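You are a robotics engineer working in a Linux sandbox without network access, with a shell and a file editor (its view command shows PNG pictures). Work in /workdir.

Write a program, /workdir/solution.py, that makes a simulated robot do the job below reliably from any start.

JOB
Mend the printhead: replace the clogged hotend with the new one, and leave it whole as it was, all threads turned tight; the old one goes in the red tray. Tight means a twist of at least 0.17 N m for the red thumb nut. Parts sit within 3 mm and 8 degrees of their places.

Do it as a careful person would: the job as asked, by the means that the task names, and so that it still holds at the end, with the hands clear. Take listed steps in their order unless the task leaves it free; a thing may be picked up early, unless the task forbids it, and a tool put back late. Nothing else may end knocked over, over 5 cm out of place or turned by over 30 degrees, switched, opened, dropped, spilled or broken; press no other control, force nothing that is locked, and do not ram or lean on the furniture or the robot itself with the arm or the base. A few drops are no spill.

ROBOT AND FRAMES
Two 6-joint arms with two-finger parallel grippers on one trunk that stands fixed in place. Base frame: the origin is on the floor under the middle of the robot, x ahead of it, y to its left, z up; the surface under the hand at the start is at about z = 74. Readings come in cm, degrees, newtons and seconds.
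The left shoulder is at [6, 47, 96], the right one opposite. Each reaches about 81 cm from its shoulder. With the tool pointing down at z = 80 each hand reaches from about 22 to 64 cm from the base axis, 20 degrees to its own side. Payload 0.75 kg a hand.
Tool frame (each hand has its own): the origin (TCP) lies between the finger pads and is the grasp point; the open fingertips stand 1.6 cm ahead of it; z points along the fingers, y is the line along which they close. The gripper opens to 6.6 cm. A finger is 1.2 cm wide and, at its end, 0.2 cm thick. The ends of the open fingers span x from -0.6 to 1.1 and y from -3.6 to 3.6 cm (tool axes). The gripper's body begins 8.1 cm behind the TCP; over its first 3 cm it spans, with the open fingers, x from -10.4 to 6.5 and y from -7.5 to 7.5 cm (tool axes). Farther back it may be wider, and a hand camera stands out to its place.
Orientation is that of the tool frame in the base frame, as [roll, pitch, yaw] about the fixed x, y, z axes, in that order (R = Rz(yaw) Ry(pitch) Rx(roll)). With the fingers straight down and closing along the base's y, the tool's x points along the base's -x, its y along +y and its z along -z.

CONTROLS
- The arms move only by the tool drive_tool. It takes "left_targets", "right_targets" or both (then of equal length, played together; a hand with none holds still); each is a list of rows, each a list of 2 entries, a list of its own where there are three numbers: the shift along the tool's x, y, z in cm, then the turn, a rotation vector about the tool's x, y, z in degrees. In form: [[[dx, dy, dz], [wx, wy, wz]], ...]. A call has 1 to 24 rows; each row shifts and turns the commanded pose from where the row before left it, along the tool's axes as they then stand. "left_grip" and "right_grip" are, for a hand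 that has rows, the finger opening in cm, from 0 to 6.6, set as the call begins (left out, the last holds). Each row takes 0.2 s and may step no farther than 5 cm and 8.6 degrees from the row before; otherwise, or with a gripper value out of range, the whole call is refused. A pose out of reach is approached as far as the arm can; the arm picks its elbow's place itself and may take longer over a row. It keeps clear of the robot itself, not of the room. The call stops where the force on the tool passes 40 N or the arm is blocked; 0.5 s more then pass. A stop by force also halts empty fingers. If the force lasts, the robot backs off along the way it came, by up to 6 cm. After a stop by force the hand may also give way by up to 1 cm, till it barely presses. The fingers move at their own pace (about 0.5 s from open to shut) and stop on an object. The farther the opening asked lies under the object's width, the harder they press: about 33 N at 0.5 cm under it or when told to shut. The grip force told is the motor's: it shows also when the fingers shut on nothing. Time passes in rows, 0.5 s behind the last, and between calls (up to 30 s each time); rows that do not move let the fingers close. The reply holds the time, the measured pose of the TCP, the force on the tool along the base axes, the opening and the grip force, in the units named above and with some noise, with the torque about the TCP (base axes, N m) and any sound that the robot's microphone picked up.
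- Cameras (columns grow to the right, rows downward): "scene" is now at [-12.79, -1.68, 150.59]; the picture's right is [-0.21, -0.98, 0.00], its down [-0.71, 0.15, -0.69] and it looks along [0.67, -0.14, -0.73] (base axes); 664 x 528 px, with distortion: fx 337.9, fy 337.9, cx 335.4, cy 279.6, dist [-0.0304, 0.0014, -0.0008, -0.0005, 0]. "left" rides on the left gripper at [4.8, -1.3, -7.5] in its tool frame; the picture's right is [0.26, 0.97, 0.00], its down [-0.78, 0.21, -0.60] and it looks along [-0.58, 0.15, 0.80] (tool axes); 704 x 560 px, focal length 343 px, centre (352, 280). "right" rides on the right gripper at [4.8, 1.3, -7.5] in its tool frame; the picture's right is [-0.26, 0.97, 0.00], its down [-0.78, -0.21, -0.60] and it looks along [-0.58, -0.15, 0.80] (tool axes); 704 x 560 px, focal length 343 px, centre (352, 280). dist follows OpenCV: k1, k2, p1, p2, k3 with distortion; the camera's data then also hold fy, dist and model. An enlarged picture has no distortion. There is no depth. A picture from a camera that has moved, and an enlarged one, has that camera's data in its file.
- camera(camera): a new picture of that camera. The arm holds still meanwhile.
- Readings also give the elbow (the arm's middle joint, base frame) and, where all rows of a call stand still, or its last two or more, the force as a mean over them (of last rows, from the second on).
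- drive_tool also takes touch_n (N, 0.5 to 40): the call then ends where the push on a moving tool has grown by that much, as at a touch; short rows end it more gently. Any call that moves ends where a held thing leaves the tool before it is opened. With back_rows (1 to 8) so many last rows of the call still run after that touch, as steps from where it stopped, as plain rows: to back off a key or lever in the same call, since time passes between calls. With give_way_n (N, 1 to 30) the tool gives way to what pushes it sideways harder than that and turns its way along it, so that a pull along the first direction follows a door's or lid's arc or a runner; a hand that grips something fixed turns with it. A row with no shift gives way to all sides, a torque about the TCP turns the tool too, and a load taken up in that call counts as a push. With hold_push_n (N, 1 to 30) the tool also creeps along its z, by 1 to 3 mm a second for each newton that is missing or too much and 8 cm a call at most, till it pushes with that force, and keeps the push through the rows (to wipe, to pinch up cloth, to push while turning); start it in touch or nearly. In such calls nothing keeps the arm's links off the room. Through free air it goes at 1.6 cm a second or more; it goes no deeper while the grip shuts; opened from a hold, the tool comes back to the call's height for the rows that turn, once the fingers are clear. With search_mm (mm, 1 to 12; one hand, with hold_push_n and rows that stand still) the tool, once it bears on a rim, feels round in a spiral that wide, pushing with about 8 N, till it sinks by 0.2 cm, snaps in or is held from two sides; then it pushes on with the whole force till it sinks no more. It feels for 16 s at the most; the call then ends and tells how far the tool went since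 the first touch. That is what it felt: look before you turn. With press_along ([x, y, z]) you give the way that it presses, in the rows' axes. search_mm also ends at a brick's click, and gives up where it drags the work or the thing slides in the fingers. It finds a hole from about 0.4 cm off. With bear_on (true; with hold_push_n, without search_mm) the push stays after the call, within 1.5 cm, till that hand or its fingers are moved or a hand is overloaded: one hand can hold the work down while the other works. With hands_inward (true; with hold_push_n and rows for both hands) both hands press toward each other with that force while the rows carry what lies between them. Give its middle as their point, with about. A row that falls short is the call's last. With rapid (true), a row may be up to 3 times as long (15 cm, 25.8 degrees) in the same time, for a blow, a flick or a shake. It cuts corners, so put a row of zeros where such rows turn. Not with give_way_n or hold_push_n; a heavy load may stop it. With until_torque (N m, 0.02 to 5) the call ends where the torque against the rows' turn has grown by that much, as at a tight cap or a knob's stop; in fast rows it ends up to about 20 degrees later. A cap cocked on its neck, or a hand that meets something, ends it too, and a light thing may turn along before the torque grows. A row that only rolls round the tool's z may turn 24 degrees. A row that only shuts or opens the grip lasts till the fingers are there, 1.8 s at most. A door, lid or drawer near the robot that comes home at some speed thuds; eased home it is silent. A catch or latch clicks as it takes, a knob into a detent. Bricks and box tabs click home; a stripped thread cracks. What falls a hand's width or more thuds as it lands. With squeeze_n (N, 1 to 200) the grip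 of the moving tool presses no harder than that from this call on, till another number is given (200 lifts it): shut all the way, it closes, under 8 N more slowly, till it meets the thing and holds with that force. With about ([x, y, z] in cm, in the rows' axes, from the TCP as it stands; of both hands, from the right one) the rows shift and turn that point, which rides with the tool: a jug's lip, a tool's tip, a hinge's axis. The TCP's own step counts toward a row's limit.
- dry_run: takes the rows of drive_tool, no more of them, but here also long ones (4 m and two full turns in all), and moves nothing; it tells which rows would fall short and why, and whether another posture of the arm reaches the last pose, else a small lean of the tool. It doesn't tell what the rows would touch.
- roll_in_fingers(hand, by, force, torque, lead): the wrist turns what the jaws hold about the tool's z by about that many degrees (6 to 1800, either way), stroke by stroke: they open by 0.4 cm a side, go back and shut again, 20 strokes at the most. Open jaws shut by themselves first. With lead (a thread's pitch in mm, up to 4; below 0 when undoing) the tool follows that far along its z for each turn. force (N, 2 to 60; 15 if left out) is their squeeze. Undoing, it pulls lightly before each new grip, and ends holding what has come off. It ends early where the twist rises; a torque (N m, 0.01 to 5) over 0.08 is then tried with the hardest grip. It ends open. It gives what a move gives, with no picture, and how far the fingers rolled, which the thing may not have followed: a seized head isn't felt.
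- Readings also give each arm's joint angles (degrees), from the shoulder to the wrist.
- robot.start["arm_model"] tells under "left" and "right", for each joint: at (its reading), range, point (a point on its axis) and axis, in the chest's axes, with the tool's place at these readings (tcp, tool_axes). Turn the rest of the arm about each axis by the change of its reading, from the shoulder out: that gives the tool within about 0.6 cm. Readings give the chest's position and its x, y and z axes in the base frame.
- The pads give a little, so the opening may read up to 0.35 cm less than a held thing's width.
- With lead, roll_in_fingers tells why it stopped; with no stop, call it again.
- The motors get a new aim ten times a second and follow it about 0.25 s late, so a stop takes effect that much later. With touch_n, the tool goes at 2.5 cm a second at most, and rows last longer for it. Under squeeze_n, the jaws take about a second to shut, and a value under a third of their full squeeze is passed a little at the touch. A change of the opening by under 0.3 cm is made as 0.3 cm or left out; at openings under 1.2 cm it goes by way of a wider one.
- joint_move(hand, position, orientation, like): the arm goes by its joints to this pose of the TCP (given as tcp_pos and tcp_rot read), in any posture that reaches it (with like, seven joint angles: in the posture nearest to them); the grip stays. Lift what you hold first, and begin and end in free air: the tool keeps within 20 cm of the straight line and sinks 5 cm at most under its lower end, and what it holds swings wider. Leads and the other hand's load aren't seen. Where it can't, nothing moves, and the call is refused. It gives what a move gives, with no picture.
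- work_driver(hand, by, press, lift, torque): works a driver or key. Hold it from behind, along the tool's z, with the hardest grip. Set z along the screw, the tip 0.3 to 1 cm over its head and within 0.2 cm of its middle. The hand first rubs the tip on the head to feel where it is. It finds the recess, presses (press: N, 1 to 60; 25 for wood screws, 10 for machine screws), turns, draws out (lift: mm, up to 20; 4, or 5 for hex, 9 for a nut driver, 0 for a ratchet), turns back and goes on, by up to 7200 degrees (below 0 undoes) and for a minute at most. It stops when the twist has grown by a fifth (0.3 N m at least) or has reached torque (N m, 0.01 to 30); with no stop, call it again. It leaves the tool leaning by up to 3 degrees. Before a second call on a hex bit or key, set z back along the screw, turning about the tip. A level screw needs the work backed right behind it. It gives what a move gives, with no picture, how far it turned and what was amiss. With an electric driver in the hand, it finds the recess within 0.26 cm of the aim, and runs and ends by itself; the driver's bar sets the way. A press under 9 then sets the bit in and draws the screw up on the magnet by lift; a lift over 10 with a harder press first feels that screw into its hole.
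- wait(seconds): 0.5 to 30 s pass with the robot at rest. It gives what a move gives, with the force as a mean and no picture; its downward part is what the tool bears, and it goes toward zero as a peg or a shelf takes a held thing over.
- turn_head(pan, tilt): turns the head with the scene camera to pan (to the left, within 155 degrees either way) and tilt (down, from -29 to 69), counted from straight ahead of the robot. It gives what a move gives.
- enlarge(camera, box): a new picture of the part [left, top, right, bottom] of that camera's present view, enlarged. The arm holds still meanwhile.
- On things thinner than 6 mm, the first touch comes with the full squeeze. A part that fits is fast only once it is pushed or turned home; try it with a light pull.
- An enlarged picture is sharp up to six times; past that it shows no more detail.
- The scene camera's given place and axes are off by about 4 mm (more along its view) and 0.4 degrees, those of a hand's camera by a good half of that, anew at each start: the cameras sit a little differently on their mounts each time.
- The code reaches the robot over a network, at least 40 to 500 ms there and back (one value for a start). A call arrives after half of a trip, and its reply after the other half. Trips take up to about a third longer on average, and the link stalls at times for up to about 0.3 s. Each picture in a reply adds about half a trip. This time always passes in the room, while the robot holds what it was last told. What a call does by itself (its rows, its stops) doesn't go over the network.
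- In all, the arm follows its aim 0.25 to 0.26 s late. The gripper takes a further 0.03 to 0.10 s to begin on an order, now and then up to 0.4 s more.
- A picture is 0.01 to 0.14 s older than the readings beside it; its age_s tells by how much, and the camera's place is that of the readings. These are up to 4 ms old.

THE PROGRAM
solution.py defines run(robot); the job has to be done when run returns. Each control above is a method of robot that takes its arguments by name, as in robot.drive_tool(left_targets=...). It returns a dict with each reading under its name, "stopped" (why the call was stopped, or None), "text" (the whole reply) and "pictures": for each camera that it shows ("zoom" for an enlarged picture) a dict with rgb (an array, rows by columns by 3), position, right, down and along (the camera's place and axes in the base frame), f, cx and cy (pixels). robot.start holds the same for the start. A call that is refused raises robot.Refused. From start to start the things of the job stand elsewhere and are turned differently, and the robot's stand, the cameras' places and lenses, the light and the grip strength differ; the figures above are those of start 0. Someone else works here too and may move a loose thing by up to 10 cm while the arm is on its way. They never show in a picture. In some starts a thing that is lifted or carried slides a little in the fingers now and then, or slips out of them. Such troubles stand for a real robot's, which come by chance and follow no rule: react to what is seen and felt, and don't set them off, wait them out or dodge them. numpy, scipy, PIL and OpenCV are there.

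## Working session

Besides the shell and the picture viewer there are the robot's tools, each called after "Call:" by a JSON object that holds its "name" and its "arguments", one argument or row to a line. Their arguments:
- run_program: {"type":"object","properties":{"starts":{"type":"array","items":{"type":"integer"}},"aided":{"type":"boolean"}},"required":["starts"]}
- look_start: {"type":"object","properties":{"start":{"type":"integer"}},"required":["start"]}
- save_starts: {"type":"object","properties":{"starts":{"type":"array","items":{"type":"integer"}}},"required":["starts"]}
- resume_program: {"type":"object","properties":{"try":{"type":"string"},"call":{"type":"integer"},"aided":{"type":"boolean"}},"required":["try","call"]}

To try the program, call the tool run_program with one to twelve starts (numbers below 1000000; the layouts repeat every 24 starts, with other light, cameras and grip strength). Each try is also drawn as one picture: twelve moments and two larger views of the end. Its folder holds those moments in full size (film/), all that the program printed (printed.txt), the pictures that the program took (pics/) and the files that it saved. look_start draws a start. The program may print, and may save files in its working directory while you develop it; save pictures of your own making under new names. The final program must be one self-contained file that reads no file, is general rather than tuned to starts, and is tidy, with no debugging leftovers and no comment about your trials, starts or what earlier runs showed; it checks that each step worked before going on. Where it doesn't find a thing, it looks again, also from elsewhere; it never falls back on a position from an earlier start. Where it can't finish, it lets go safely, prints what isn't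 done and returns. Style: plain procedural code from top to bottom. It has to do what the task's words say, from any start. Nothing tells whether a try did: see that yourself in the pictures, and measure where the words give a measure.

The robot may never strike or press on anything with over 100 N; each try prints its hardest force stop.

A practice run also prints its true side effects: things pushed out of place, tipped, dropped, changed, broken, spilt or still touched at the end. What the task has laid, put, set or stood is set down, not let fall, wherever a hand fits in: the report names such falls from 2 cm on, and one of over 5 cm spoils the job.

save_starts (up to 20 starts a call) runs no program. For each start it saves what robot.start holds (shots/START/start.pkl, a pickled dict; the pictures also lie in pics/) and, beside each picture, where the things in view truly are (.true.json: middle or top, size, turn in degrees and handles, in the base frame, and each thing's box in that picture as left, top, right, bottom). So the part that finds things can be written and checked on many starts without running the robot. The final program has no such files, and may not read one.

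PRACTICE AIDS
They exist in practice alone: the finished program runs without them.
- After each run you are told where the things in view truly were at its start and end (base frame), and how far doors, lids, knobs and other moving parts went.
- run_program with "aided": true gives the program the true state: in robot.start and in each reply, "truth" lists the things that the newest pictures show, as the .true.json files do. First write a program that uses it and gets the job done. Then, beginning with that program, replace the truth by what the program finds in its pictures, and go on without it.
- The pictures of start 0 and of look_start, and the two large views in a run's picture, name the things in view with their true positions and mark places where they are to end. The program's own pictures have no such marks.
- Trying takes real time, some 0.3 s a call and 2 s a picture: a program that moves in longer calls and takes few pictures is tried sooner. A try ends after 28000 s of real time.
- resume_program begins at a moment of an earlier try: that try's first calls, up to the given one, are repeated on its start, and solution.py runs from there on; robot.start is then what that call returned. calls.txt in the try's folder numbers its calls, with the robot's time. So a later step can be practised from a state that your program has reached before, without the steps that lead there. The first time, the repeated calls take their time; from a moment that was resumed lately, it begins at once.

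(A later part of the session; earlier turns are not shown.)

```bash
cd /workdir && cat src/f_look.py
```

```text
# ---------------------------------------------------------------- looking

CELL = 0.25
GRID = np.stack(np.meshgrid(np.arange(14, 70, CELL), np.arange(-42, 56, CELL), [TABLE_Z], indexing="ij"), -1)[:, :, 0]


def eye(hand):
    return tool(hand) @ world[hand]["mount"]


def enlarged(camera, whole, points):
    """An enlarged picture round some points, which are given in the camera's frame."""
    size = np.array(whole["rgb"].shape[1::-1], float)
    pixels = np.clip(project(whole, points), 0, size)
    half = size / 2 * np.clip((np.ptp(pixels, axis=0) / size).max(), 1 / 5, 1)
    middle = np.clip((pixels.min(0) + pixels.max(0)) / 2, half, size - half)
    corners = [int(round(v)) for v in np.r_[middle - half, middle + half]]
    return prepare(world["robot"].enlarge(camera=camera, box=corners)["pictures"]["zoom"])


def look(hand, points, margin):
    """A picture by a hand's camera of some points and a margin round them."""
    points = np.concatenate([points + step for step in corners_of(*[(-margin, margin)] * 2, [0])])
    pic = enlarged(hand, world[hand]["lens"], apply(inv(eye(hand)), points))
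    world[hand]["read"] = joints_for(hand, pic["pose"] @ inv(MOUNT[hand]))
    pic.update(hand=hand)
    debug_picture(pic)  # dbg
    return pic


def overview(pan, tilt_down):
    """A picture of the table by the head camera, with the arms out of the way."""
    for hand in SIDE:
        park(hand)
    world["robot"].turn_head(pan=pan, tilt=tilt_down)
    whole = world["robot"].camera(camera="scene")["pictures"]["scene"]
    pic = enlarged("scene", whole, apply(inv(camera_pose(whole)), corners_of((20, 68), (-38, 55), [TABLE_Z])))
    pic.update(hand=None)
    debug_picture(pic)  # dbg
    return pic


def seen_from(pic):
    return eye(pic["hand"]) if pic["hand"] else pic["pose"]


def on_printhead():
    return [name for name in things if things[name]["on"] == "printhead" and name != "printhead"]


def model_of(name):
    """A thing's model; the printhead's includes the parts that sit on it."""
    mounted = on_printhead() if name == "printhead" else []
    return KINDS[name]["model"] + [solid(apply(things[other]["pose"], part["points"]), part["paint"])
                                   for other in mounted for part in KINDS[other]["model"]]


def all_but(pic, name):
    """The models and poses in the camera of all else that a picture may show."""
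    hand = pic["hand"]
    names = standing(name, *(on_printhead() if name == "printhead" else []))
    names += [held_by(hand)] if hand and held_by(hand) not in (None, name) else []
    scene = [(KINDS[other]["model"], inv(seen_from(pic)) @ place_of(other)) for other in names]
    return scene + ([(finger_model(world[hand]["gap"]), inv(world[hand]["mount"]))] if hand else [])


def calibrate_mount(hand):
    """Find where the camera truly sits from the fingertips in its picture."""
    pic = look(hand, apply(tool(hand), corners_of((-1.5, 2), (-4.5, 4.5), (-1, 2.5))), 0)
    T, share, _ = fit(pic, finger_model(world[hand]["gap"]), inv(MOUNT[hand]), [0.25] * 6, reach=0.7)
    log("mount", hand, gap_between(inv(MOUNT[hand]), T), share)  # dbg
    if share > 0.7:
        world[hand]["mount"] = inv(T)
    return share > 0.7


def head_in_camera(hand, guess):
    return inv(forward(hand, world[hand]["read"] + offsets(hand, guess)) @ world[hand]["mount"]) @ head_pose(guess)


def doubt_head():
    """Forget how well the printhead's place was known."""
    world["doubt"][12:] = world["doubt"][:, 12:] = 0
    world["doubt"][12:, 12:] = np.diag(HEAD_DOUBT)


def learn_from_head(hand, T, information):
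    """Kalman update of the joints' offsets and the printhead's place from its pose T in a hand's camera."""
    noise = inv(information + np.eye(6) * 1e-3) + np.diag(np.square([0.005] * 3 + [0.04] * 3))
    drift = np.diag(np.square([0.03, 0.05, 0.05, 0.08, 0.08, 0.08] * 2 + [0.03, 0.03, 0.1]))
    new = guess = world["guess"]
    for n in range(3):
        expected = head_in_camera(hand, new)
        slopes = np.stack([gap_between(expected, head_in_camera(hand, new + step)) * 100 for step in np.eye(15) / 100], 1)
        miss = gap_between(expected, T) + slopes @ (new - guess)
        if n == 0 and miss @ inv(slopes @ (world["doubt"] + drift) @ slopes.T + noise) @ miss > 60:
            log("head jumped", miss)  # dbg
            doubt_head()
        doubt = world["doubt"] + drift
        gain = doubt @ slopes.T @ inv(slopes @ doubt @ slopes.T + noise)
        new = guess + gain @ miss
    world.update(guess=new, doubt=(np.eye(15) - gain @ slopes) @ doubt)


def fit_thing(pic, name, T, reach):
    """Fit a thing from a pose T in the camera.

    The printhead is finally fitted without its loose parts.  A nut's lobes are not modelled and its tilt
    shows poorly, so it keeps its tilt unless that has clearly changed.
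    """
    kind, others = KINDS[name], all_but(pic, name)
    if kind is HEAD:
        T = fit(pic, model_of(name), T, [2, 2, 2, 6, 6, 6], others, reach)[0]
        mounted = [(KINDS[other]["model"], T @ things[other]["pose"]) for other in on_printhead()]
        return fit(pic, HEAD["model"], T, [2, 2, 2, 6, 6, 6], others + mounted, 0.15)
    if kind is NUT:
        free = fit(pic, NUT["model"], T, [0.5, 0.5, 0.5, 5, 5, 1], others, reach, within=NUT["within"])
        if norm(gap_between(T, free[0])[3:]) > 6:
            return free
        return fit(pic, NUT["model"], moved_to(T, free[0][:3, 3]), [0.5] * 3 + [0.05] * 3, others, 0.1, within=NUT["within"])
    return fit(pic, kind["model"], T, [0.5, 0.5, 0.5, 6, 12, 6], others, reach, kind is HOTEND, kind["within"])


def with_depth_of(T, known, within):
    """A shiny part's distance is measured poorly: keep the known one if the part has not moved across the view."""
    sight = T[:3, 3] / norm(T[:3, 3])
    slid = sight * (known[:3, 3] @ sight)
    return moved_to(T, slid) if norm(slid - known[:3, 3]) < within and norm(slid - T[:3, 3]) < 0.6 else T


def above_table(pic, name, T):
    """A pose that lies too deep in the table is slid back along the line of sight."""
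    sight = T[:3, 3] - seen_from(pic)[:3, 3]
    sunk = TABLE_Z - 0.4 - apply(T, points_of(KINDS[name]["model"]))[:, 2].min()
    return shift(*sight / sight[2] * max(sunk, 0)) @ T


def fit_roll(pic, name, T):
    """Only the heater block's edges tell how a hotend is rolled, so all rolls are tried; the known one is favoured."""
    others = all_but(pic, name)
    fits = [fit(pic, HOTEND["model"], T @ turn(y=roll), [0.3, 0.3, 0.3, 3, 4, 3], others, 0.12, True, HOTEND["within"])
            for roll in range(-90, 90, 10)]
    return max(fits, key=lambda f: f[1] - 0.0003 * norm(gap_between(T, f[0])[3:]))


def measure(pic, name, reach=0.5):
    """Refine a thing's place from a picture of a hand's camera; tells whether it was there."""
    expected = inv(seen_from(pic)) @ place_of(name)
    starts = [(expected, reach * factor, 0.8) for factor in (0.3, 1, 3)]
    if KINDS[name] is HOTEND and things[name]["on"] == "table":
        starts += [(expected @ shift(x=0.35 * way) @ turn(y=18 * way), 0.15, 0.8) for way in (1, -1)]
    if KINDS[name] is HOTEND:
        starts += [(expected @ shift(y=along), 0.25, 0.68) for along in (0.4, -0.4, 0.8, -0.8)]
    if things[name]["on"] in SIDE:
        pinch = inv(world[pic["hand"]]["mount"]) @ shift(z=1.15)
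        starts += [(pinch @ shift(z=slide) @ turn(y=swing) @ inv(pinch) @ expected, reach, 0.62)
                   for swing in (0, 15, -15, 30, -30, 50, -50, 75, -75) for slide in (0, 0.5)]

    def merit(result):
        return result[1] - min(0.12, 0.08 * norm(gap_between(expected, result[0]) * [1, 1, 1, 0.06, 0.03, 0.06]))

    T, share, information = expected, 0.0, None
    for start, far, enough in starts:
        if merit((T, share)) < enough - 0.03:
            T, share, information = max((T, share, information), fit_thing(pic, name, start, far), key=merit)
    if name == "new hotend" and 0.3 < share < 0.88:
        rolled = fit_roll(pic, name, T)
        if rolled[1] > (share + 0.02 if things[name]["on"] == "table" else max(share + 0.1, 0.75)):
            T, share, information = rolled
    if KINDS[name] is HOTEND and things[name]["on"] == "printhead":
        T = with_depth_of(T, inv(seen_from(pic)) @ head_pose() @ HOMES[name], 0.15)
    elif KINDS[name] is HOTEND and things[name]["on"] in SIDE:
        T = with_depth_of(T, expected, 0.05)
    debug_measure(pic, name, expected, T, share)  # dbg
    if share < 0.5:
        return False
    if name == "printhead":
        learn_from_head(pic["hand"], T, information)
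    else:
        note(name, above_table(pic, name, seen_from(pic) @ T), things[name]["on"])
    return True


def resting(name, R, x, y, height=TABLE_Z):
    """The pose of a thing that lies at x, y on a level surface, turned by R."""
    return shift(x, y, height - apply(R, points_of(KINDS[name]["model"]))[:, 2].min()) @ R


def pixel_grid(low, high, counts):
    return np.stack(np.meshgrid(*map(np.linspace, low, high, counts)), -1)


def unexplained(pic, scene):
    """A picture's paints without those of the known things."""
    size = np.array(pic["rgb"].shape[1::-1])
    pixels = pixel_grid((0, 0), size - 1, size // 4)
    depth, paint, _ = (v.reshape(pixels.shape[:2]) for v in cast(scene, rays(pic, pixels.reshape(-1, 2))))
    known = np.dstack([paint == k for k in range(len(HUES))]).astype(np.uint8)
    slack = int(0.8 * pic["f"] / (seen_from(pic)[2, 3] - TABLE_Z) / 4) + 1
    return pic["paint"] * (1 - cv2.resize(cv2.dilate(known, np.ones((3, 3)), iterations=slack), size.tolist()))


def patches_of(pic, paint, size):
    """The places on the table with most of a paint within a thing's size."""
    points = GRID + [0, 0, 1.8]
    seen = apply(inv(seen_from(pic)), points)
    pixels = project(pic, seen)
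    flat = sample(paint, pixels) * in_picture(pic, pixels) * (seen[..., 2] > 1)
    dense = cv2.GaussianBlur(flat, (0, 0), size / 2 / CELL)
    window = 2 * int(size / CELL) + 1
    peaks = (dense == cv2.dilate(dense, np.ones((window, window)))) & (dense > 0.08)
    return points[peaks][np.argsort(-dense[peaks])][:6]


def match_paints(pic, paints, model, T, colour, size, others, slides=1):
    """Slide a model (pose T on the table) onto the paints round it; returns how well they overlap and the pose."""
    camera = seen_from(pic)
    middle = apply(inv(camera), T[:3, 3])
    half = 1.4 * size * pic["f"] / middle[2]
    pixels = pixel_grid(project(pic, middle) - half, project(pic, middle) + half, (36, 36))
    seen = (sample(paints, pixels) * in_picture(pic, pixels)[..., None]).reshape(-1, len(HUES))
    ways, inside = rays(pic, pixels.reshape(-1, 2)), in_picture(pic, pixels).ravel()
    for n in range(slides + 1):
        _, paint, owner = cast([(model, inv(camera) @ T)] + others, ways)
        drawn = (paint[:, None] == np.arange(len(HUES))) & ((owner == 0) & inside)[:, None]
        if min(drawn[:, colour].sum(), seen[:, colour].sum()) < 5:
            return 0.0, T
        if n < slides:
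            there, here = (camera[:3, :3] @ np.average(ways, 0, w[:, colour]) for w in (seen, drawn))
            T = shift(*(there / there[2] - here / here[2]) * (TABLE_Z + 1.8 - camera[2, 3])) @ T
    return np.minimum(drawn, seen).sum() / np.maximum(drawn, seen).sum(), T


def search(pic, name, near=None):
    """Look for a thing all over the table in a picture, lying any way up; tells whether it was found."""
    kind, model, others, camera = KINDS[name], model_of(name), all_but(pic, name), seen_from(pic)
    colour = PAINTS.index(kind["paint"])
    paints = unexplained(pic, others) * np.isin(list(HUES), [part["paint"] for part in model])
    spots = [spot for spot in patches_of(pic, paints[..., colour], kind["size"]) if near is None or norm(spot[:2] - near) < 25]
    fingers = others[-1:] if pic["hand"] else []
    guesses = [head_pose() @ HOMES[name]] if name in HOMES and near is not None else []
    for rest in kind["rests"]:
        yaws = range(0, 360, 360 if kind is NUT and abs(rest[2, 2]) > 0.9 else 20)
        tried = [match_paints(pic, paints, model, resting(name, turn(z=yaw) @ rest, *spot[:2]), colour, kind["size"], fingers)
                 for spot in spots for yaw in yaws]
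        guesses += [T for overlap, T in sorted(tried, key=lambda guess: -guess[0])[:3] if overlap > 0.3]
    spread = [1, 1, 1, 5, 5, 12] if pic["hand"] else [1, 1, 0.4, 3, 3, 12]
    best, place = 0.0, None
    for guess in guesses:
        T, share, _ = fit(pic, model, inv(camera) @ guess, spread, others, 0.8, kind is HOTEND, kind["within"], guess[:3, :3])
        overlap = match_paints(pic, paints, model, camera @ T, colour, kind["size"], others, 0)[0]
        log("  guess", name, (camera @ T)[:3, 3], heading((camera @ T)[:3, 0]), tilt(camera @ T), overlap, share)  # dbg
        likely = overlap > 0.45 and share > (0.45 if pic["hand"] or kind["size"] > 5 else 0.25)
        if (likely or (pic["hand"] and overlap > 0.3 and share > 0.65)) and overlap * share > best:
            best, place = overlap * share, camera @ T
    if place is None:
        return False
    if name == "printhead":
        world["guess"][12:] = *place[:2, 3], heading(place[:3, 0])
        doubt_head()
        things[name]["lost"] = False
    else:
        on_top = name in HOMES and not things["printhead"]["lost"] and (abs((inv(head_pose()) @ place)[:2, 3]) < [6.5, 5.8]).all()
        note(name, above_table(pic, name, place), "printhead" if on_top else "table")
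    things[name]["rough"] = not pic["hand"]
    return True


def view_from(hand, point, swing, distance=21):
    """Aim a hand's camera at a point, from its shoulder's side but swung round by some angle."""
    use(hand)
    R = turn(z=heading(point - SHOULDER[hand]) + swing) @ STRAIGHT_DOWN @ turn(y=10)
    travel(hand, leaned_in(hand, moved_to(R, point - apply(R @ MOUNT[hand], [0, 0, distance])), point))


def find(name):
    """Look for a thing whose place is not known: by the head camera, then from above by the hands' cameras."""
    last = place_of(name)[:2, 3] if norm(place_of(name)[:2, 3]) else None
    if search(overview(5, 52), name, last):
        return
    spots = [(x, y) for x in (34, 48) for y in (30, 10, -15)]
    for x, y in spots if last is None else [last] + sorted(spots, key=lambda spot: norm(spot - last))[:3]:
        hand, point = "left" if y > 0 else "right", np.array([x, y, TABLE_Z + 2])
        for swing in (0, 80, -80):
            view_from(hand, point, swing, 27)
            if search(look(hand, point[None], 14), name):
                return
    if not search(overview(-10, 58), name):
        raise GiveUp(f"the {name} is nowhere to be seen")


def see(hand, *names):
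    """Measure some things in one picture, searching round about for any that is not where it was."""
    bodies = [body_of(name)[8 if name == "printhead" else 0:] for name in names]
    pic = look(hand, np.concatenate(bodies), 4 if things[names[0]]["rough"] else 0.9)
    for name in names:
        if not things[name]["rough"] and measure(pic, name):
            continue
        if things[name]["on"] == hand:
            raise Mishap(f"the {name} is not seen in the fingers")
        last = place_of(name)[:3, 3]
        lose(name)
        if not search(pic, name, last[:2]):
            pic = look(hand, last[None], 14)
            search(pic, name, last[:2])
        if things[name]["lost"] or not measure(pic, name) or norm(place_of(name)[:3, 3] - last) > 3:
            raise Mishap(f"the {name} is not where it was")


def nearest_hand(point):
    return min(SIDE, key=lambda hand: norm(point[:2] - SHOULDER[hand][:2]))


def make_sure_of(name):
    """Find a thing if it is lost, and look at it from close by if only the head camera has seen it."""
    if things[name]["lost"]:
        find(name)
    if things[name]["rough"]:
        point = place_of(name)[:3, 3]
        view_from(nearest_hand(point), point, 0, 19 if KINDS[name]["size"] < 5 else 26)
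        see(nearest_hand(point), name)


def calibrate(hand):
    """Learn an arm's errors from three views of the printhead."""
    for swing in (0, 55, -55):
        view_from(hand, apply(head_pose(), [0, 0, 4]), swing)
        pic = look(hand, body_of("printhead"), 2)
        if not measure(pic, "printhead", 1.5):
            lose("printhead")
            raise Mishap("the printhead is not where it was")
        things["printhead"]["rough"] = False


def map_table(pic):
    """Mark where something unknown stands on the table, and where the table ends."""
    seen = apply(inv(pic["pose"]), GRID)
    shade = np.log(sample(pic["smooth"], project(pic, seen)) ** 2 + 0.03)
    edges = np.abs(cv2.GaussianBlur(shade, (0, 0), 0.8) - cv2.GaussianBlur(shade, (0, 0), 1.6)).max(2) > 0.016
    known = cast(all_but(pic, None), (seen / seen[..., 2:]).reshape(-1, 3))[2].reshape(edges.shape) >= 0
    edges &= cv2.dilate(known.astype(np.uint8), np.ones((3, 3)), iterations=int(1.5 / CELL)) == 0
    _, labels, stats, _ = cv2.connectedComponentsWithStats(cv2.dilate(edges.astype(np.uint8), np.ones((3, 3))))
    clutter = edges & (stats[:, 2:4].max(1) * CELL > 4)[labels]
    across = cv2.dilate(edges.astype(np.uint8), np.ones((7, 3)))[:, np.abs(GRID[0, :, 1]) < 30].mean(1)
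    edge = np.flatnonzero((across > 0.6) & (GRID[:, 0, 0] < head_pose()[0, 3])).max(initial=3) - 3
    clutter[:edge] = clutter[-1] = clutter[:, 0] = clutter[:, -1] = True
    world.update(clutter=clutter | ~in_picture(pic, project(pic, seen)), edge=GRID[edge, 0, 0])


def cells_of(points):
    return np.round((points[..., :2] - GRID[0, 0, :2]) / CELL).astype(np.int32)


def room(*but):
    """For each cell of the table, how far it lies from the nearest thing or edge."""
    taken = world["clutter"].astype(np.uint8)
    for name in standing(*but):
        cv2.fillConvexPoly(taken, cv2.convexHull(cells_of(body_of(name))[:, ::-1].copy()), 1)
    return cv2.distanceTransform(1 - taken, cv2.DIST_L2, 5) * CELL
```

```bash
cd /workdir && cat src/j_job.py src/h_drag.py src/z_debug.py; ls runs/025_start44 | head; grep -n "out of reach" -r runs/025_start44/*.txt | head -8
```

```text
# ---------------------------------------------------------------- the job

def survey():
    """Find the things and the free room on the table."""
    pic = overview(5, 52)
    missing = [name for name in ("printhead", "tray", "new hotend") if things[name]["lost"] and not search(pic, name)]
    for name in missing:
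        find(name)
    map_table(pic)


def get_ready(hand):
    grip(hand, 6.6)
    calibrate_mount(hand)
    if things["printhead"]["lost"]:
        find("printhead")
    calibrate(hand)


def check_tray():
    """Look once more whether the old hotend lies in the tray."""
    lose("tray")
    lose("old hotend")
    scrap("old hotend")


def free_hands():
    """Put down what is held, or leave it where it sits on the printhead, and draw the hands up."""
    for hand in SIDE:
        name = held_by(hand)
        if name and (sits_on_stud(name) if name in NUTS else norm(miss_of(name)[:3]) < 0.4):
            let_go(hand, name, "printhead")
        elif name:
            move(hand, leaned_in(hand, shift(z=2) @ tool(hand)), speed=0.7, free=False)
            goals, costs = table_places(name, KINDS[name]["rests"])
            anyhow, prices = table_places(name, [STRAIGHT_DOWN @ moved_to(things[name]["pose"], 0)])
            set_down(hand, name, np.r_[goals, anyhow], np.r_[costs, prices + 8])
        elif tool(hand)[2, 3] < TABLE_Z + 12:
            ease_off(hand)
            release(hand)


def persist(step, *arguments):
    """Do a step, and after a mishap begin it anew from how things then stand."""
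    for attempt in range(6):
        try:
            if attempt:
                free_hands()
            return step(*arguments)
        except Mishap as mishap:
            print(f"Trying again: {mishap}.")
            log("MISHAP", mishap, traceback.format_exc())  # dbg
    raise GiveUp("it went wrong too often")


STEPS = [("find the things", survey), ("get the right hand ready", get_ready, "right"),
         ("get the left hand ready", get_ready, "left"),
         ("take off the first nut", unscrew, NUTS[0]), ("take off the second nut", unscrew, NUTS[1]),
         ("take off the cover", lay_aside, "cover"), ("put the old hotend in the tray", scrap, "old hotend"),
         ("fit the new hotend", mount, "new hotend"), ("fit the cover", mount, "cover"),
         ("tighten the first nut", screw_on, NUTS[0]), ("tighten the second nut", screw_on, NUTS[1]),
         ("put the printhead back", put_back), ("check the tray", check_tray)]


def run(robot):
    robot, done = debug_begin(robot)  # dbg
    if not done:  # dbg
        begin(robot)
    try:
        for _, step, *arguments in STEPS[done:]:
            persist(step, *arguments)
            done += 1
            checkpoint("step%d" % done, done)  # dbg
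        print("The printhead is mended.")
    except (GiveUp, robot.Refused) as trouble:
        log("GIVEUP", traceback.format_exc())  # dbg
        print(f"Stopped: {trouble}. Not done: {', '.join(step[0] for step in STEPS[done:])}.")
    try:
        persist(free_hands)
        for hand in SIDE:
            persist(park, hand)
    except (GiveUp, robot.Refused) as trouble:
        print(f"The hands could not be drawn clear: {trouble}.")


# ---------------------------------------------------------------- dragging the printhead

UPRIGHT_REACH = 57.3
FOOTPRINT = np.concatenate([corners_of(np.linspace(-6.5, 6.5, 14), (-5.8, 5.8), [0]),
                            corners_of((-6.5, 6.5), np.linspace(-5.8, 5.8, 12), [0])])


def handles():
    """Holds by which the printhead can be dragged: the cover's body, its fan or, with the cover off, a stud's post."""
    if seated("cover"):
        return [dict(hold, pose=HOMES["cover"] @ hold["pose"]) for hold in COVER["holds"] if hold["width"] > 2]
    return [hold for x, y in STUDS for hold in holds((x, y, 3.8), 1.55, range(0, 360, 30), most_lean=32)]


def drag(goals, costs):
    """Slide the printhead to the best of some poses that it has a clear way to; tells whether there was one."""
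    start, free = head_pose(), room("printhead", *on_printhead())

    def clearance(T):
        cells = cells_of(np.linspace(apply(start, FOOTPRINT), apply(T, FOOTPRINT), 12))
        return free[tuple(np.clip(cells, 0, np.array(free.shape) - 1).T)].min()

    costs = costs + 4 * np.maximum(min(clearance(start), 1.5) - np.array([clearance(T) for T in goals]), 0)
    options = []
    for hand in SIDE:
        for hold in handles():
            first = strain(hand, (start @ hold["pose"])[None], 35, slack=1)[0]
            if first < np.inf and not hits(start @ hold["pose"], hold["width"]):
                total = costs + 0.2 * (first + strain(hand, goals @ hold["pose"], 35, slack=1))
                options.append((total.min(), hand, hold, goals[total.argmin()]))
    cost, hand, hold, goal = min(options, key=lambda option: option[0], default=[np.inf] * 4)
    if cost == np.inf:
        return False
    log("drag", hand, hold["width"], "lean", 180 - tilt(hold["pose"]), "by", (goal - start)[:3, 3], "clear", clearance(start), clearance(goal), cost)  # dbg
    if not hover(hand, "printhead", hold):
        return True
    take_hold(hand, "printhead", hold)
    start = head_pose()
    grasp = inv(start) @ tool(hand)
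    lag = np.zeros(2)
    for _ in range(3):
        move(hand, shift(*lag) @ goal @ grasp, speed=0.5, free=False)
        short = (goal @ grasp - tool(hand))[:2, 3]
        lag = np.clip(lag + 0.8 * short, -2.5, 2.5)
        if norm(short) < 0.6:
            break
    reached = tool(hand) @ inv(grasp)
    world["guess"][12:] = *reached[:2, 3], heading(reached[:3, 0])
    world["dragged"] = world["dragged"] @ inv(start) @ head_pose()
    doubt_head()
    ease_off(hand)
    release(hand)
    see(hand, "printhead")
    return True


def beyond_reach(T):
    """How far the studs of a printhead at pose T lie beyond where a hand can work from straight above."""
    studs = apply(T, [(x, y, 0) for x, y in STUDS])
    return max(norm((stud - SHOULDER[nearest_hand(stud)])[:2]) for stud in studs) - UPRIGHT_REACH


def bring_in_reach():
    make_sure_of("printhead")
    for _ in range(4):
        if beyond_reach(head_pose()) < 0:
            return
        steps = [step for step in corners_of(np.arange(-12, 3), np.arange(-12, 13), [0])
                 if beyond_reach(shift(*step) @ head_pose()) < -1]
        if not steps or not drag(np.array([shift(*step) @ head_pose() for step in steps]), np.linalg.norm(steps, axis=1) / 2):
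            break
    if beyond_reach(head_pose()) > 1:
        raise GiveUp("the printhead cannot be brought within reach")


def put_back():
    """Undo the dragging, as far as a hand reaches."""
    make_sure_of("printhead")
    for _ in range(3):
        step = gap_between(world["dragged"], np.eye(4))
        if norm(step[:3]) > 1.5 or abs(step[5]) > 8:
            parts = np.linspace(1, 0.3, 15)
            drag(np.array([nudge(head_pose(), step * part) for part in parts]), (1 - parts) * norm(step[:3]) * 2)
    if norm(world["dragged"][:3, 3]) > 4:
        raise Mishap("the printhead does not go back to where it stood")


import pickle, base64, zlib, time, traceback
np.set_printoptions(precision=2, suppress=True, linewidth=220)
COUNT = [0]
LOG = []
def log(*a):
    if not LOG: LOG.append(open("log.txt", "a"))
    r = world.get("robot")
    print("%4d %6.1f" % (getattr(r, "n", 0), getattr(r, "last", {}).get("time_s", 0)), *[("%.2f" % v if isinstance(v, (float, np.floating)) else v) for v in a], file=LOG[0], flush=True)
def plain_world():
    w = {k: v for k, v in world.items() if k != "robot"}
    for h in SIDE:
        w[h] = dict(w[h], lens={k: (v.shape if k == "rgb" else v) for k, v in w[h]["lens"].items() if k in ("rgb", "f", "cx", "cy")})
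    return w
def set_world(w, t):
    world.update(w); things.clear(); things.update(t)
    for h in SIDE:
        if isinstance(world[h]["lens"]["rgb"], tuple): world[h]["lens"]["rgb"] = np.zeros(world[h]["lens"]["rgb"], np.uint8)
def debug_picture(pic):
    COUNT[0] += 1
    keep = {k: v for k, v in pic.items() if k not in ("smooth", "paint", "pose", "dist", "rgb")}
    keep["png"] = cv2.imencode(".jpg", pic["rgb"], [cv2.IMWRITE_JPEG_QUALITY, 97, cv2.IMWRITE_JPEG_SAMPLING_FACTOR, cv2.IMWRITE_JPEG_SAMPLING_FACTOR_444])[1]
    w = plain_world(); w.pop("clutter", None)
    pickle.dump({"pic": keep, "world": w, "things": things, "truth": world["robot"].last.get("truth")}, open("p%03d.pkl" % COUNT[0], "wb"))
    log("[p%03d]" % COUNT[0])
def debug_reply(hand, r, n, options):
    extra = ' | '.join(l for l in r['text'].split('\n') if l and not l.startswith(('left_', 'right_', 'chest', 'head pan', 'time_s', 'left joints', 'right joints')))
    log(" ", hand[0], n, options or "", "pos", tool(hand)[:3, 3], "spin %.0f" % world[hand]["read"][5], "F", r[hand + "_contact_force"], "Tz", r[hand + "_torque"][2], "gap", r[hand + "_finger_gap"], "%.0fN" % r[hand + "_grip_force"], r["stopped"] or "", extra[:300])
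def debug_move(hand, target, way, miss, distance, free):
    a = world[hand]
    log("     off", gap_between(target, tool(hand)), "" if free else "pressing", "play", a["play"], "sag", a["sag"])
    pickle.dump((hand, way, miss, distance, free, a["play"].copy(), a["sag"].copy(), a["read"].copy()), open("moves.pkl", "ab"))
def debug_measure(pic, name, expected, T, share):
    P = seen_from(pic) @ T
    log("   measure", name, things[name]["on"], share, "innov", gap_between(expected, T), ("home", gap_between(head_pose() @ HOMES[name], P).round(2).tolist()) if name in HOMES and norm(gap_between(head_pose() @ HOMES[name], P)[:3]) < 6 else P[:3, 3])
class Counted:
    def __init__(self, robot, n=0):
        self.robot, self.n, self.start, self.Refused, self.last = robot, n, robot.start, robot.Refused, robot.start
    def __getattr__(self, name):
        def call(**k):
            self.n += 1
            r = getattr(self.robot, name)(**k)
            self.last = dict(self.last, **r)
            return r
        return call
DONE = [0]
def checkpoint(name, done=None):
    if done: DONE[0] = done
    pickle.dump((world["robot"].n, COUNT[0], dict(plain_world(), done=DONE[0]), things), open("ck_%s.pkl" % name.replace(" ", "_"), "wb"))
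    log("== checkpoint", name, "cpu %.0f" % time.process_time(), STEPS[done - 1][0] if done else "")
def debug_begin(robot):
    if "SAVED" not in globals(): return Counted(robot), 0
    restore(robot); DONE[0] = world["done"]
    return world["robot"], DONE[0]
def restore(robot):
    n, COUNT[0], w, t = pickle.loads(zlib.decompress(base64.b64decode(SAVED)))
    set_world(dict(w, robot=Counted(robot, n)), t)

calls.txt
ck_off_first_nut.pkl
ck_off_second_nut.pkl
ck_step1.pkl
ck_step2.pkl
ck_step3.pkl
ck_step4.pkl
ck_step5.pkl
ck_step6.pkl
film
runs/025_start44/log.txt:360: 169  285.2   l 3 {'left_grip': 3.1} pos [32.96 10.57 82.5 ] spin -60 F [-1.6, 1.6, 2.4] Tz 0.06 gap 3.07 0N  left hand out of reach, approached as far as the arm can: row 2 (row 2: the arm would meet the robot's body; short by 1.1 cm and 0.0 degrees)
runs/025_start44/log.txt:408: 178  295.2   l 3 {'left_grip': 3.1} pos [32.16 10.56 82.95] spin -60 F [-2.2, 4.3, 3.6] Tz 0.05 gap 4.19 0N  left hand out of reach, approached as far as the arm can: row 2 (row 2: the arm would meet the robot's body; short by 1.5 cm and 0.0 degrees)
runs/025_start44/log.txt:456: 187  305.6   l 3 {'left_grip': 3.1} pos [32.08 10.8  82.78] spin -61 F [0.1, 0.1, 1.4] Tz 0.08 gap 4.22 0N  left hand out of reach, approached as far as the arm can: row 2 (row 2: the arm would meet the robot's body; short by 1.8 cm and 0.0 degrees)
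```

```bash
cd /workdir && cat src/a_geom.py src/d_arm.py; sed -n 335,372p runs/025_start44/log.txt | cut -c1-260; grep -rn "out of reach" runs/*/log.txt | cut -c1-40,130-330 | head -40
```

```text
"""Swap the clogged hotend of a printhead for the new one.

Lengths are in cm, angles in degrees; poses are 4 x 4 matrices.  The arms' readings are too rough for
this job, so every part is measured in the hand camera by fitting a small solid model to its edges.
"""
import cv2
import numpy as np
from scipy.spatial import ConvexHull
from scipy.spatial.transform import Rotation

TABLE_Z = 74.0


class Mishap(Exception):
    """Something went wrong that is worth another try."""


class GiveUp(Exception):
    """A step cannot be done."""


# ---------------------------------------------------------------- poses

def shift(x=0.0, y=0.0, z=0.0):
    T = np.eye(4)
    T[:3, 3] = x, y, z
    return T


def turn(x=0.0, y=0.0, z=0.0):
    T = np.eye(4)
    T[:3, :3] = cv2.Rodrigues(np.radians([float(x), float(y), float(z)]))[0]
    return T


def inv(T):
    return np.linalg.inv(T)


def apply(T, points):
    return np.asarray(points, float) @ T[:3, :3].T + T[:3, 3]


def norm(v):
    return float(np.linalg.norm(v))


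def heading(v):
    return np.degrees(np.arctan2(v[..., 1], v[..., 0]))


def wrap(angle):
    return (angle + 180) % 360 - 180


def tilt(T):
    """How far a pose's z leans from the z of the frame that it is given in."""
    return np.degrees(np.arccos(np.clip(T[..., 2, 2], -1, 1)))


def moved_to(T, position):
    T = T.copy()
    T[:3, 3] = position
    return T


def nudge(T, step):
    return T @ shift(*step[:3]) @ turn(*step[3:])


def gap_between(A, B):
    """The step that nudges pose A onto pose B."""
    D = inv(A) @ B
    return np.r_[D[:3, 3], Rotation.from_matrix(D[:3, :3]).as_rotvec(degrees=True)]


STRAIGHT_DOWN = turn(y=180)


# ---------------------------------------------------------------- the arms' geometry

SIDE = {"left": 1, "right": -1}
SHOULDER = {hand: np.array([6.0, 47.0 * side, 96.0]) for hand, side in SIDE.items()}
ELBOW_OFFSET, UPPER_ARM, FOREARM, HAND = 5.955, 30.0, 30.0, 19.97
MOUNT = {"left": shift(4.83, -1.255, -7.5) @ turn(-31.17, -23.98, 72.45),
         "right": shift(4.83, 1.255, -7.5) @ turn(-25.70, -33.36, 100.81)}


def forward(hand, q):
    s = -SIDE[hand]
    return (shift(*SHOULDER[hand]) @ turn(z=s * q[0]) @ turn(y=q[1]) @ shift(ELBOW_OFFSET, 0, UPPER_ARM) @ turn(y=q[2])
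            @ shift(z=FOREARM) @ turn(z=s * q[3]) @ turn(y=q[4]) @ turn(z=s * q[5]) @ shift(z=HAND))


def joints_for(hand, T):
    """The six joint angles for a tool pose, or a stack of them, with the arm stretched where it is out of reach."""
    s = -SIDE[hand]
    wrist = T[..., :3, 3] - HAND * T[..., :3, 2] - SHOULDER[hand]
    upper, skew = np.hypot(ELBOW_OFFSET, UPPER_ARM), np.degrees(np.arctan2(ELBOW_OFFSET, UPPER_ARM))
    bend = np.arccos(np.clip(((wrist ** 2).sum(-1) - upper ** 2 - FOREARM ** 2) / (2 * upper * FOREARM), -1, 1))
    shoulder = np.degrees(np.arctan2(np.hypot(wrist[..., 0], wrist[..., 1]), wrist[..., 2])
                          - np.arctan2(FOREARM * np.sin(bend), upper + FOREARM * np.cos(bend))) - skew
    waist, elbow = heading(wrist), np.degrees(bend) + skew
    forearm = Rotation.from_euler("ZY", np.stack([waist, shoulder + elbow], -1), degrees=True)
    roll, pitch, spin = (forearm.inv() * Rotation.from_matrix(T[..., :3, :3])).as_euler("ZYZ", degrees=True).T
    return np.stack([s * waist, shoulder, elbow, s * roll, pitch, s * spin], -1)

 158  263.9 == checkpoint step6 cpu 9 take off the cover
 159  265.7   l 5  pos [44.31 38.17 89.04] spin 13 F [-0.2, 0.2, -4.8] Tz 0.00 gap 4.46 0N  
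 159  265.7      off [ 0.1   0.17 -0.04 -0.   -0.06 -0.01]  play [0.13 0.78 0.46 0.19 0.28 0.34] sag [ 0.19  0.19  0.06  0.27  0.18 -0.11]
 160  267.8   l 7  pos [ 28.02  42.14 102.26] spin 13 F [4.1, -0.9, 1.4] Tz -0.01 gap 4.46 0N  
 160  267.8      off [-0.02  0.14 -0.26  0.14 -0.87 -0.46]  play [0.13 0.77 0.47 0.19 0.28 0.34] sag [ 0.19 -0.02  0.34  0.26  0.09 -0.11]
 161  270.8   r 12 {'right_grip': 6.6} pos [ 37.33 -15.9   87.77] spin 3 F [-5.2, -5.5, -0.4] Tz 0.02 gap 6.60 0N  
 161  270.8      off [ 0.24  0.16  1.22  0.53  1.7  -0.06]  play [0.11 0.93 0.17 0.16 0.   0.14] sag [-0.11 -0.89 -0.31  0.67  0.08 -0.31]
 162  270.8 [p037]
 162  270.8   guess tray [ 45.31 -12.69  73.68] 55.56 1.27 0.98 0.90
 162  270.8   guess tray [ 45.31 -12.69  73.68] -124.42 1.22 0.98 0.90
 162  270.8   guess tray [ 45.31 -12.69  73.68] 55.55 1.28 0.98 0.90
 162  270.8    measure tray table 0.91 innov [-0.03  0.02 -0.31  1.14 -0.48 -0.01] [ 45.31 -12.69  73.69]
 162  270.8 hold old hotend left 2.10 26.24 lean 42.00 42.00 [ 45.27 -12.71  75.49] tilt 0.00 0.00
 163  272.8   r 1  pos [ 37.31 -15.92  89.14] spin 3 F [0.6, -0.1, -4.0] Tz -0.03 gap 6.60 0N  
 163  272.8      off [ 0.03 -0.02 -0.13  0.03 -0.07 -0.01]  play [0.1  0.91 0.19 0.16 0.   0.14] sag [0.27 0.26 0.18 0.32 0.08 0.07]
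 164  275.2   r 9  pos [ 28.11 -42.01 102.13] spin 12 F [4.6, 1.4, 2.1] Tz -0.01 gap 6.60 0N  
 164  275.2      off [-0.11 -0.01 -0.13 -0.75 -1.56  0.3 ]  play [0.1  0.87 0.18 0.16 0.   0.14] sag [0.27 0.19 0.16 0.32 0.15 0.07]
 165  280.6   l 31 {'left_grip': 6.6} pos [31.7  17.96 87.43] spin -33 F [-1.5, 5.4, 1.1] Tz 0.17 gap 6.60 0N  
 166  282.6   l 31 {'left_grip': 6.6} pos [32.82 10.44 82.85] spin -65 F [-3.1, 5.2, 1.7] Tz 0.09 gap 6.60 0N  
 166  282.6      off [-0.36  0.06  0.7   0.83 -0.    1.2 ]  play [0.14 0.77 0.47 0.19 0.28 0.34] sag [-0.1  -0.69  0.37  0.21 -0.11  0.04]
 167  283.4   l 1 {'left_grip': 6.6} pos [32.59 10.59 82.78] spin -61 F [2.6, -6.1, -4.6] Tz 0.13 gap 6.60 0N  
 167  283.4      off [ 0.   -0.02 -0.09  0.07  0.18 -0.55]  play [0.14 0.76 0.47 0.19 0.28 0.34] sag [ 0.04  0.95 -0.42 -0.49  0.54 -0.01]
 168  283.4 [p038]
 168  283.4    measure printhead printhead 0.96 innov [ 0.14  0.05  0.09  0.06 -0.26 -0.05] [38.09  8.45 74.09]
 168  283.4    measure old hotend printhead 0.78 innov [-0.01  0.02  0.01  1.11  0.37  0.03] ('home', [-0.01, 0.02, 0.01, 1.11, 0.37, 0.03])
 169  285.2   l 3 {'left_grip': 3.1} pos [32.96 10.57 82.5 ] spin -60 F [-1.6, 1.6, 2.4] Tz 0.06 gap 3.07 0N  left hand out of reach, approached as far as the arm can: row 2 (row 2: the arm would meet the robot's body; short by 1.1 cm and 0.0 degrees)
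 169  285.2      off [ 0.22 -0.11 -2.61 -0.46 -0.85 -0.89]  play [0.14 0.74 0.45 0.19 0.28 0.23] sag [ 0.12  0.89 -0.34 -0.63  0.66  0.46]
 170  286.0   l 1  pos [31.47 11.08 84.24] spin -65 F [3.3, -5.0, -5.0] Tz -0.15 gap 3.07 0N  
 170  286.0 MISHAP the left hand met something Traceback (most recent call last):
  File "solution.py", line 1623, in persist
    return step(*arguments)
  File "solution.py", line 1309, in scrap
    hand = fetch(name, tray_places)
  File "solution.py", line 1220, in fetch
    pick_up(hand, name, hold)
    ~~~~~~~^^^^^^^^^^^^^^^^^^
  File "solution.py", line 1170, in pick_up
    take_hold(hand, name, hold)
runs/019_start3/log.txt:715: 275  387.7  of reach, approached as far as the arm can: row 10 (row 10: the arm would meet the robot's body; short by 0.4 cm and 1.0 degrees)
runs/019_start3/log.txt:789: 285  400.6  of reach, approached as far as the arm can: row 10 (row 10: the arm would meet the robot's body; short by 0.6 cm and 1.0 degrees)
runs/019_start3/log.txt:863: 295  413.7 t of reach, approached as far as the arm can: row 10 (row 10: the arm would meet the robot's body; short by 1.1 cm and 2.0 degrees)
runs/025_start44/log.txt:360: 169  285.2 3.07 0N  left hand out of reach, approached as far as the arm can: row 2 (row 2: the arm would meet the robot's body; short by 1.1 cm and 0.0 degrees)
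runs/025_start44/log.txt:408: 178  295.2 4.19 0N  left hand out of reach, approached as far as the arm can: row 2 (row 2: the arm would meet the robot's body; short by 1.5 cm and 0.0 degrees)
runs/025_start44/log.txt:456: 187  305.64.22 0N  left hand out of reach, approached as far as the arm can: row 2 (row 2: the arm would meet the robot's body; short by 1.8 cm and 0.0 degrees)
```

```bash
cd /workdir && cat src/b_models.py; sed -n 160,175p runs/025_start44/calls.txt | cut -c1-400
```

```text
# ---------------------------------------------------------------- solid models

def solid(points, paint):
    """A convex solid: its planes, and its edges with the two planes that meet in each."""
    points = np.asarray(points, float)
    hull = ConvexHull(points)
    eq = hull.equations
    edges = [np.r_[points[np.delete(corners, k)].ravel(), eq[i], eq[j]]
             for i, (corners, others) in enumerate(zip(hull.simplices, hull.neighbors))
             for k, j in enumerate(others) if j > i and eq[i, :3] @ eq[j, :3] < 0.9999]
    middle = (points.min(0) + points.max(0)) / 2
    return {"paint": paint, "planes": np.unique(eq.round(5), axis=0), "edges": np.array(edges), "points": points,
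            "middle": middle, "radius": np.linalg.norm(points - middle, axis=1).max()}


def corners_of(xs, ys, zs):
    return np.array([(x, y, z) for x in xs for y in ys for z in zs], float)


def box(xs, ys, zs, paint):
    return solid(corners_of(xs, ys, zs), paint)


def post(x, y, zs, radius, paint, sides=24):
    """A cylinder along z."""
    r = radius * 2 / (1 + np.cos(np.pi / sides))
    return solid([(x + r * np.cos(t), y + r * np.sin(t), z)
                  for t in np.arange(sides) * 2 * np.pi / sides for z in zs], paint)


def roller(ys, radius, paint, sides=24):
    """A cylinder round the y axis."""
    return solid(post(0, 0, ys, radius, paint, sides)["points"][:, [0, 2, 1]], paint)


def points_of(model):
    return np.concatenate([part["points"] for part in model])


def finger_model(gap):
    """Both fingers in the tool's frame; only their ends are exact."""
    end = np.r_[corners_of((0.87, -0.14), (0.04, 0.14), [1.72]), corners_of((1.48, -1.44), (0.39, 2.3), [-2])]
    root = [(x, y, z) for x, z in ((1.6, -1.9), (-1.55, -1.9), (2.9, -3.9), (3.2, -6.5), (-3, -6.5)) for y in (0.3, 3.2)]
    return [solid([(x, side * (gap / 2 + y), z) for x, y, z in points], paint)
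            for side in (-1, 1) for points, paint in ((end, "finger"), (root, "unsure"))]


def gripper_points(gap):
    """Points all over the open fingers and the front of the gripper's body."""
    ends = [np.linspace(tip, top, 9) for tip, top in zip(corners_of((-0.2, 0.35, 0.9), (0, 0.15), [1.72]),
                                                         corners_of((-1.5, 0, 1.5), (0.4, 2.3), [-2]))]
    finger = np.concatenate(ends + [corners_of((-2, 0, 2), (0.4, 3), (-3, -4.5, -6))]) + [0, gap / 2, 0]
    return np.r_[finger, finger * [1, -1, 1], corners_of(np.linspace(-10.4, 6.5, 11), np.linspace(-7.5, 7.5, 10), [-8.1])]


def touches(model, points, margin):
    return any(((points @ part["planes"][:, :3].T + part["planes"][:, 3]).max(1) < margin).any() for part in model)


def holds(pinch, width, spins, rolls=(0,), depth=0.57, price=0, most_lean=180):
    """Tool poses in a part's frame that pinch it at a point, leaning by all sorts of angles."""
    leans = {s * a for a in (0, 8, 16, 24, 32, *range(42, 181, 10)) for s in (-1, 1) if a <= most_lean}
    return [{"pose": shift(*pinch) @ turn(y=roll) @ turn(z=spin) @ STRAIGHT_DOWN @ turn(y=lean) @ shift(z=depth - 1.72),
             "width": width, "price": price} for roll in rolls for spin in spins for lean in sorted(leans)]


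def hotend_holds(roll):
    """Holds for a hotend that is rolled by some angle; only shallow ones can lean far to its side."""
    return (holds((0, 0, 0), 2.1, (-90, 90), np.array([0, -9, 9, -18, 18]) - roll, most_lean=52)
            + holds((0, 0, 0), 2.1, (-90, 90), np.array([-30, 30]) - roll, 0.25, 4, most_lean=32))


def lying_on(*sides):
    """Turns that bring each of some directions in a part's frame downward."""
    return [turn(*Rotation.align_vectors([[0, 0, -1]], [side])[0].as_rotvec(degrees=True)) for side in sides]


# The printhead's frame lies on the table under its middle, with x along its two studs and the nozzle toward -y.
STUDS = [(-3.1, 1.35), (3.1, 1.35)]
HEAD = {
    "model": [box((-6.5, 6.5), (-5.8, 5.8), (0, 1.24), "base"),
              box((-4.38, 4.38), (-4.43, 5.54), (1.24, 1.75), "purple"),
              box((-0.78, 0.78), (-3.31, -2.42), (1.75, 2.56), "red"),
              box((-1.7, 1.7), (2.15, 5.5), (1.75, 4.3), "unsure"),
              box((-2.6, 2.6), (1.15, 1.55), (1.75, 4.0), "unsure")]
    + [post(x, y, (1.88, 1.9), 0.257, "dot", 16) for x in (-3.695, 3.695) for y in (-3.747, 4.85)]
    + [post(x, y, (1.75, 4.65), 0.77, "purple") for x, y in STUDS]
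    + [post(x, y, (4.65, 6.11), 0.29, "plain", 16) for x, y in STUDS],
    "paint": "purple", "size": 6.0, "within": 0.035, "rests": [turn()]}
TRAY = {
    "model": [box((-7, 7), (-5.5, 5.5), (0, 0.4), "red")]
    + [box((6.4 * s, 7 * s), (-5.5, 5.5), (0.4, 2.5), "red") for s in (-1, 1)]
    + [box((-6.4, 6.4), (4.9 * s, 5.5 * s), (0.4, 2.5), "red") for s in (-1, 1)],
    "paint": "red", "size": 8.0, "within": 0.1, "rests": [turn()]}
NUT = {
    "model": [post(0, 0, (0.166, 1.15), 1.135, "red"), post(0, 0, (-1.15, 0.166), 0.7, "yellow"),
              post(0, 0, (1.14, 1.153), 0.328, "hole", 16)],
    "paint": "red", "size": 1.6, "within": 0.085, "rests": [turn(), turn(x=72), turn(x=90), turn(x=180)],
    "holds": holds((0, 0, 0.67), 2.25, range(0, 360, 30)) + holds((0, 0, 0), 2.3, (-90, 90), [90], price=10)}
COVER = {
    "model": [box((-3.1, 3.1), (1.69, 3.31), (0.27, 0.97), "yellow"),
              box((-1.73, 1.73), (-1.59, 1.7), (0.225, 1.13), "yellow"),
              box((-1.485, 1.485), (-1.485, 1.485), (1.13, 1.93), "plain"), post(0, 0, (2.02, 2.04), 0.43, "dot")]
    + [post(3.1 * s, 2.5, (0.27, 0.97), 1.0, "yellow") for s in (-1, 1)]
    + [box((1.35 * s, 1.74 * s), (-0.87, 1.565), (-2.55, 0.225), "yellow") for s in (-1, 1)]
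    + [post(x, y, (2.08, 2.1), 0.2, "dot", 12) for x in (-1.2, 1.2) for y in (-1.2, 1.2)],
    "paint": "yellow", "size": 4.5, "within": 0.035,
    "rests": [turn(x=angle) for angle in (0, -55, -92, -152, 180, 89, 76)]
    + lying_on((0.84, -0.53, -0.1), (-0.84, -0.53, -0.1), (0.77, 0, -0.64), (-0.77, 0, -0.64))}
COVER["holds"] = [hold for hold in holds((0, 0, 0), 3.47, (-90, 90)) + holds((0, 0, 1.95), 3.0, (0, 180), price=5)
                  + [hold for x in (-3.1, 3.1) for hold in holds((x, 2.5, 0.62), 0.7, (-90, 90), [90], price=8)]
                  if not touches(COVER["model"], apply(hold["pose"], gripper_points(hold["width"] + 1)), 0.2)]
HOTEND = {
    "model": [roller((-0.97, 1.645), 1.09, "blue"), roller((1.645, 2.05), 0.8, "blue"), roller((2.05, 2.65), 0.6, "blue"),
              roller((2.65, 3.05), 0.8, "blue"), box((-0.98, 0.98), (-2.44, -1.32), (-0.8, 0.8), "plain"),
              roller((-3.04, -2.44), 0.42, "unsure", 8), roller((-1.32, -0.97), 0.5, "unsure", 8)],
    "paint": "blue", "size": 3.2, "within": 0.04, "rests": [turn(y=roll) for roll in (0, 17, -17, 30, -30, 90, -90)],
    "holds": hotend_holds(0) + hotend_holds(90) + hotend_holds(-90)}
NUTS = ["first nut", "second nut"]
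KINDS = {"printhead": HEAD, "tray": TRAY, "cover": COVER, "old hotend": HOTEND, "new hotend": HOTEND,
         NUTS[0]: NUT, NUTS[1]: NUT}
HOMES = {"cover": shift(0, -1.15, 4.4), "old hotend": shift(0, -1.0, 3.4), "new hotend": shift(0, -1.0, 3.4),
         NUTS[0]: shift(*STUDS[0], 6.55), NUTS[1]: shift(*STUDS[1], 6.55)}
THREAD_LENGTH, THREAD_PITCH = 0.6, 0.1

160 267.8 s drive_tool
161 270.8 s drive_tool
162 270.9 s enlarge
163 272.8 s drive_tool
164 275.2 s drive_tool
165 280.6 s drive_tool
166 282.6 s drive_tool
167 283.4 s drive_tool
168 283.5 s enlarge
169 285.2 s drive_tool
170 286.0 s drive_tool
171 286.8 s drive_tool
172 287.6 s drive_tool
173 289.2 s drive_tool
174 290.1 s drive_tool
175 292.7 s drive_tool
```

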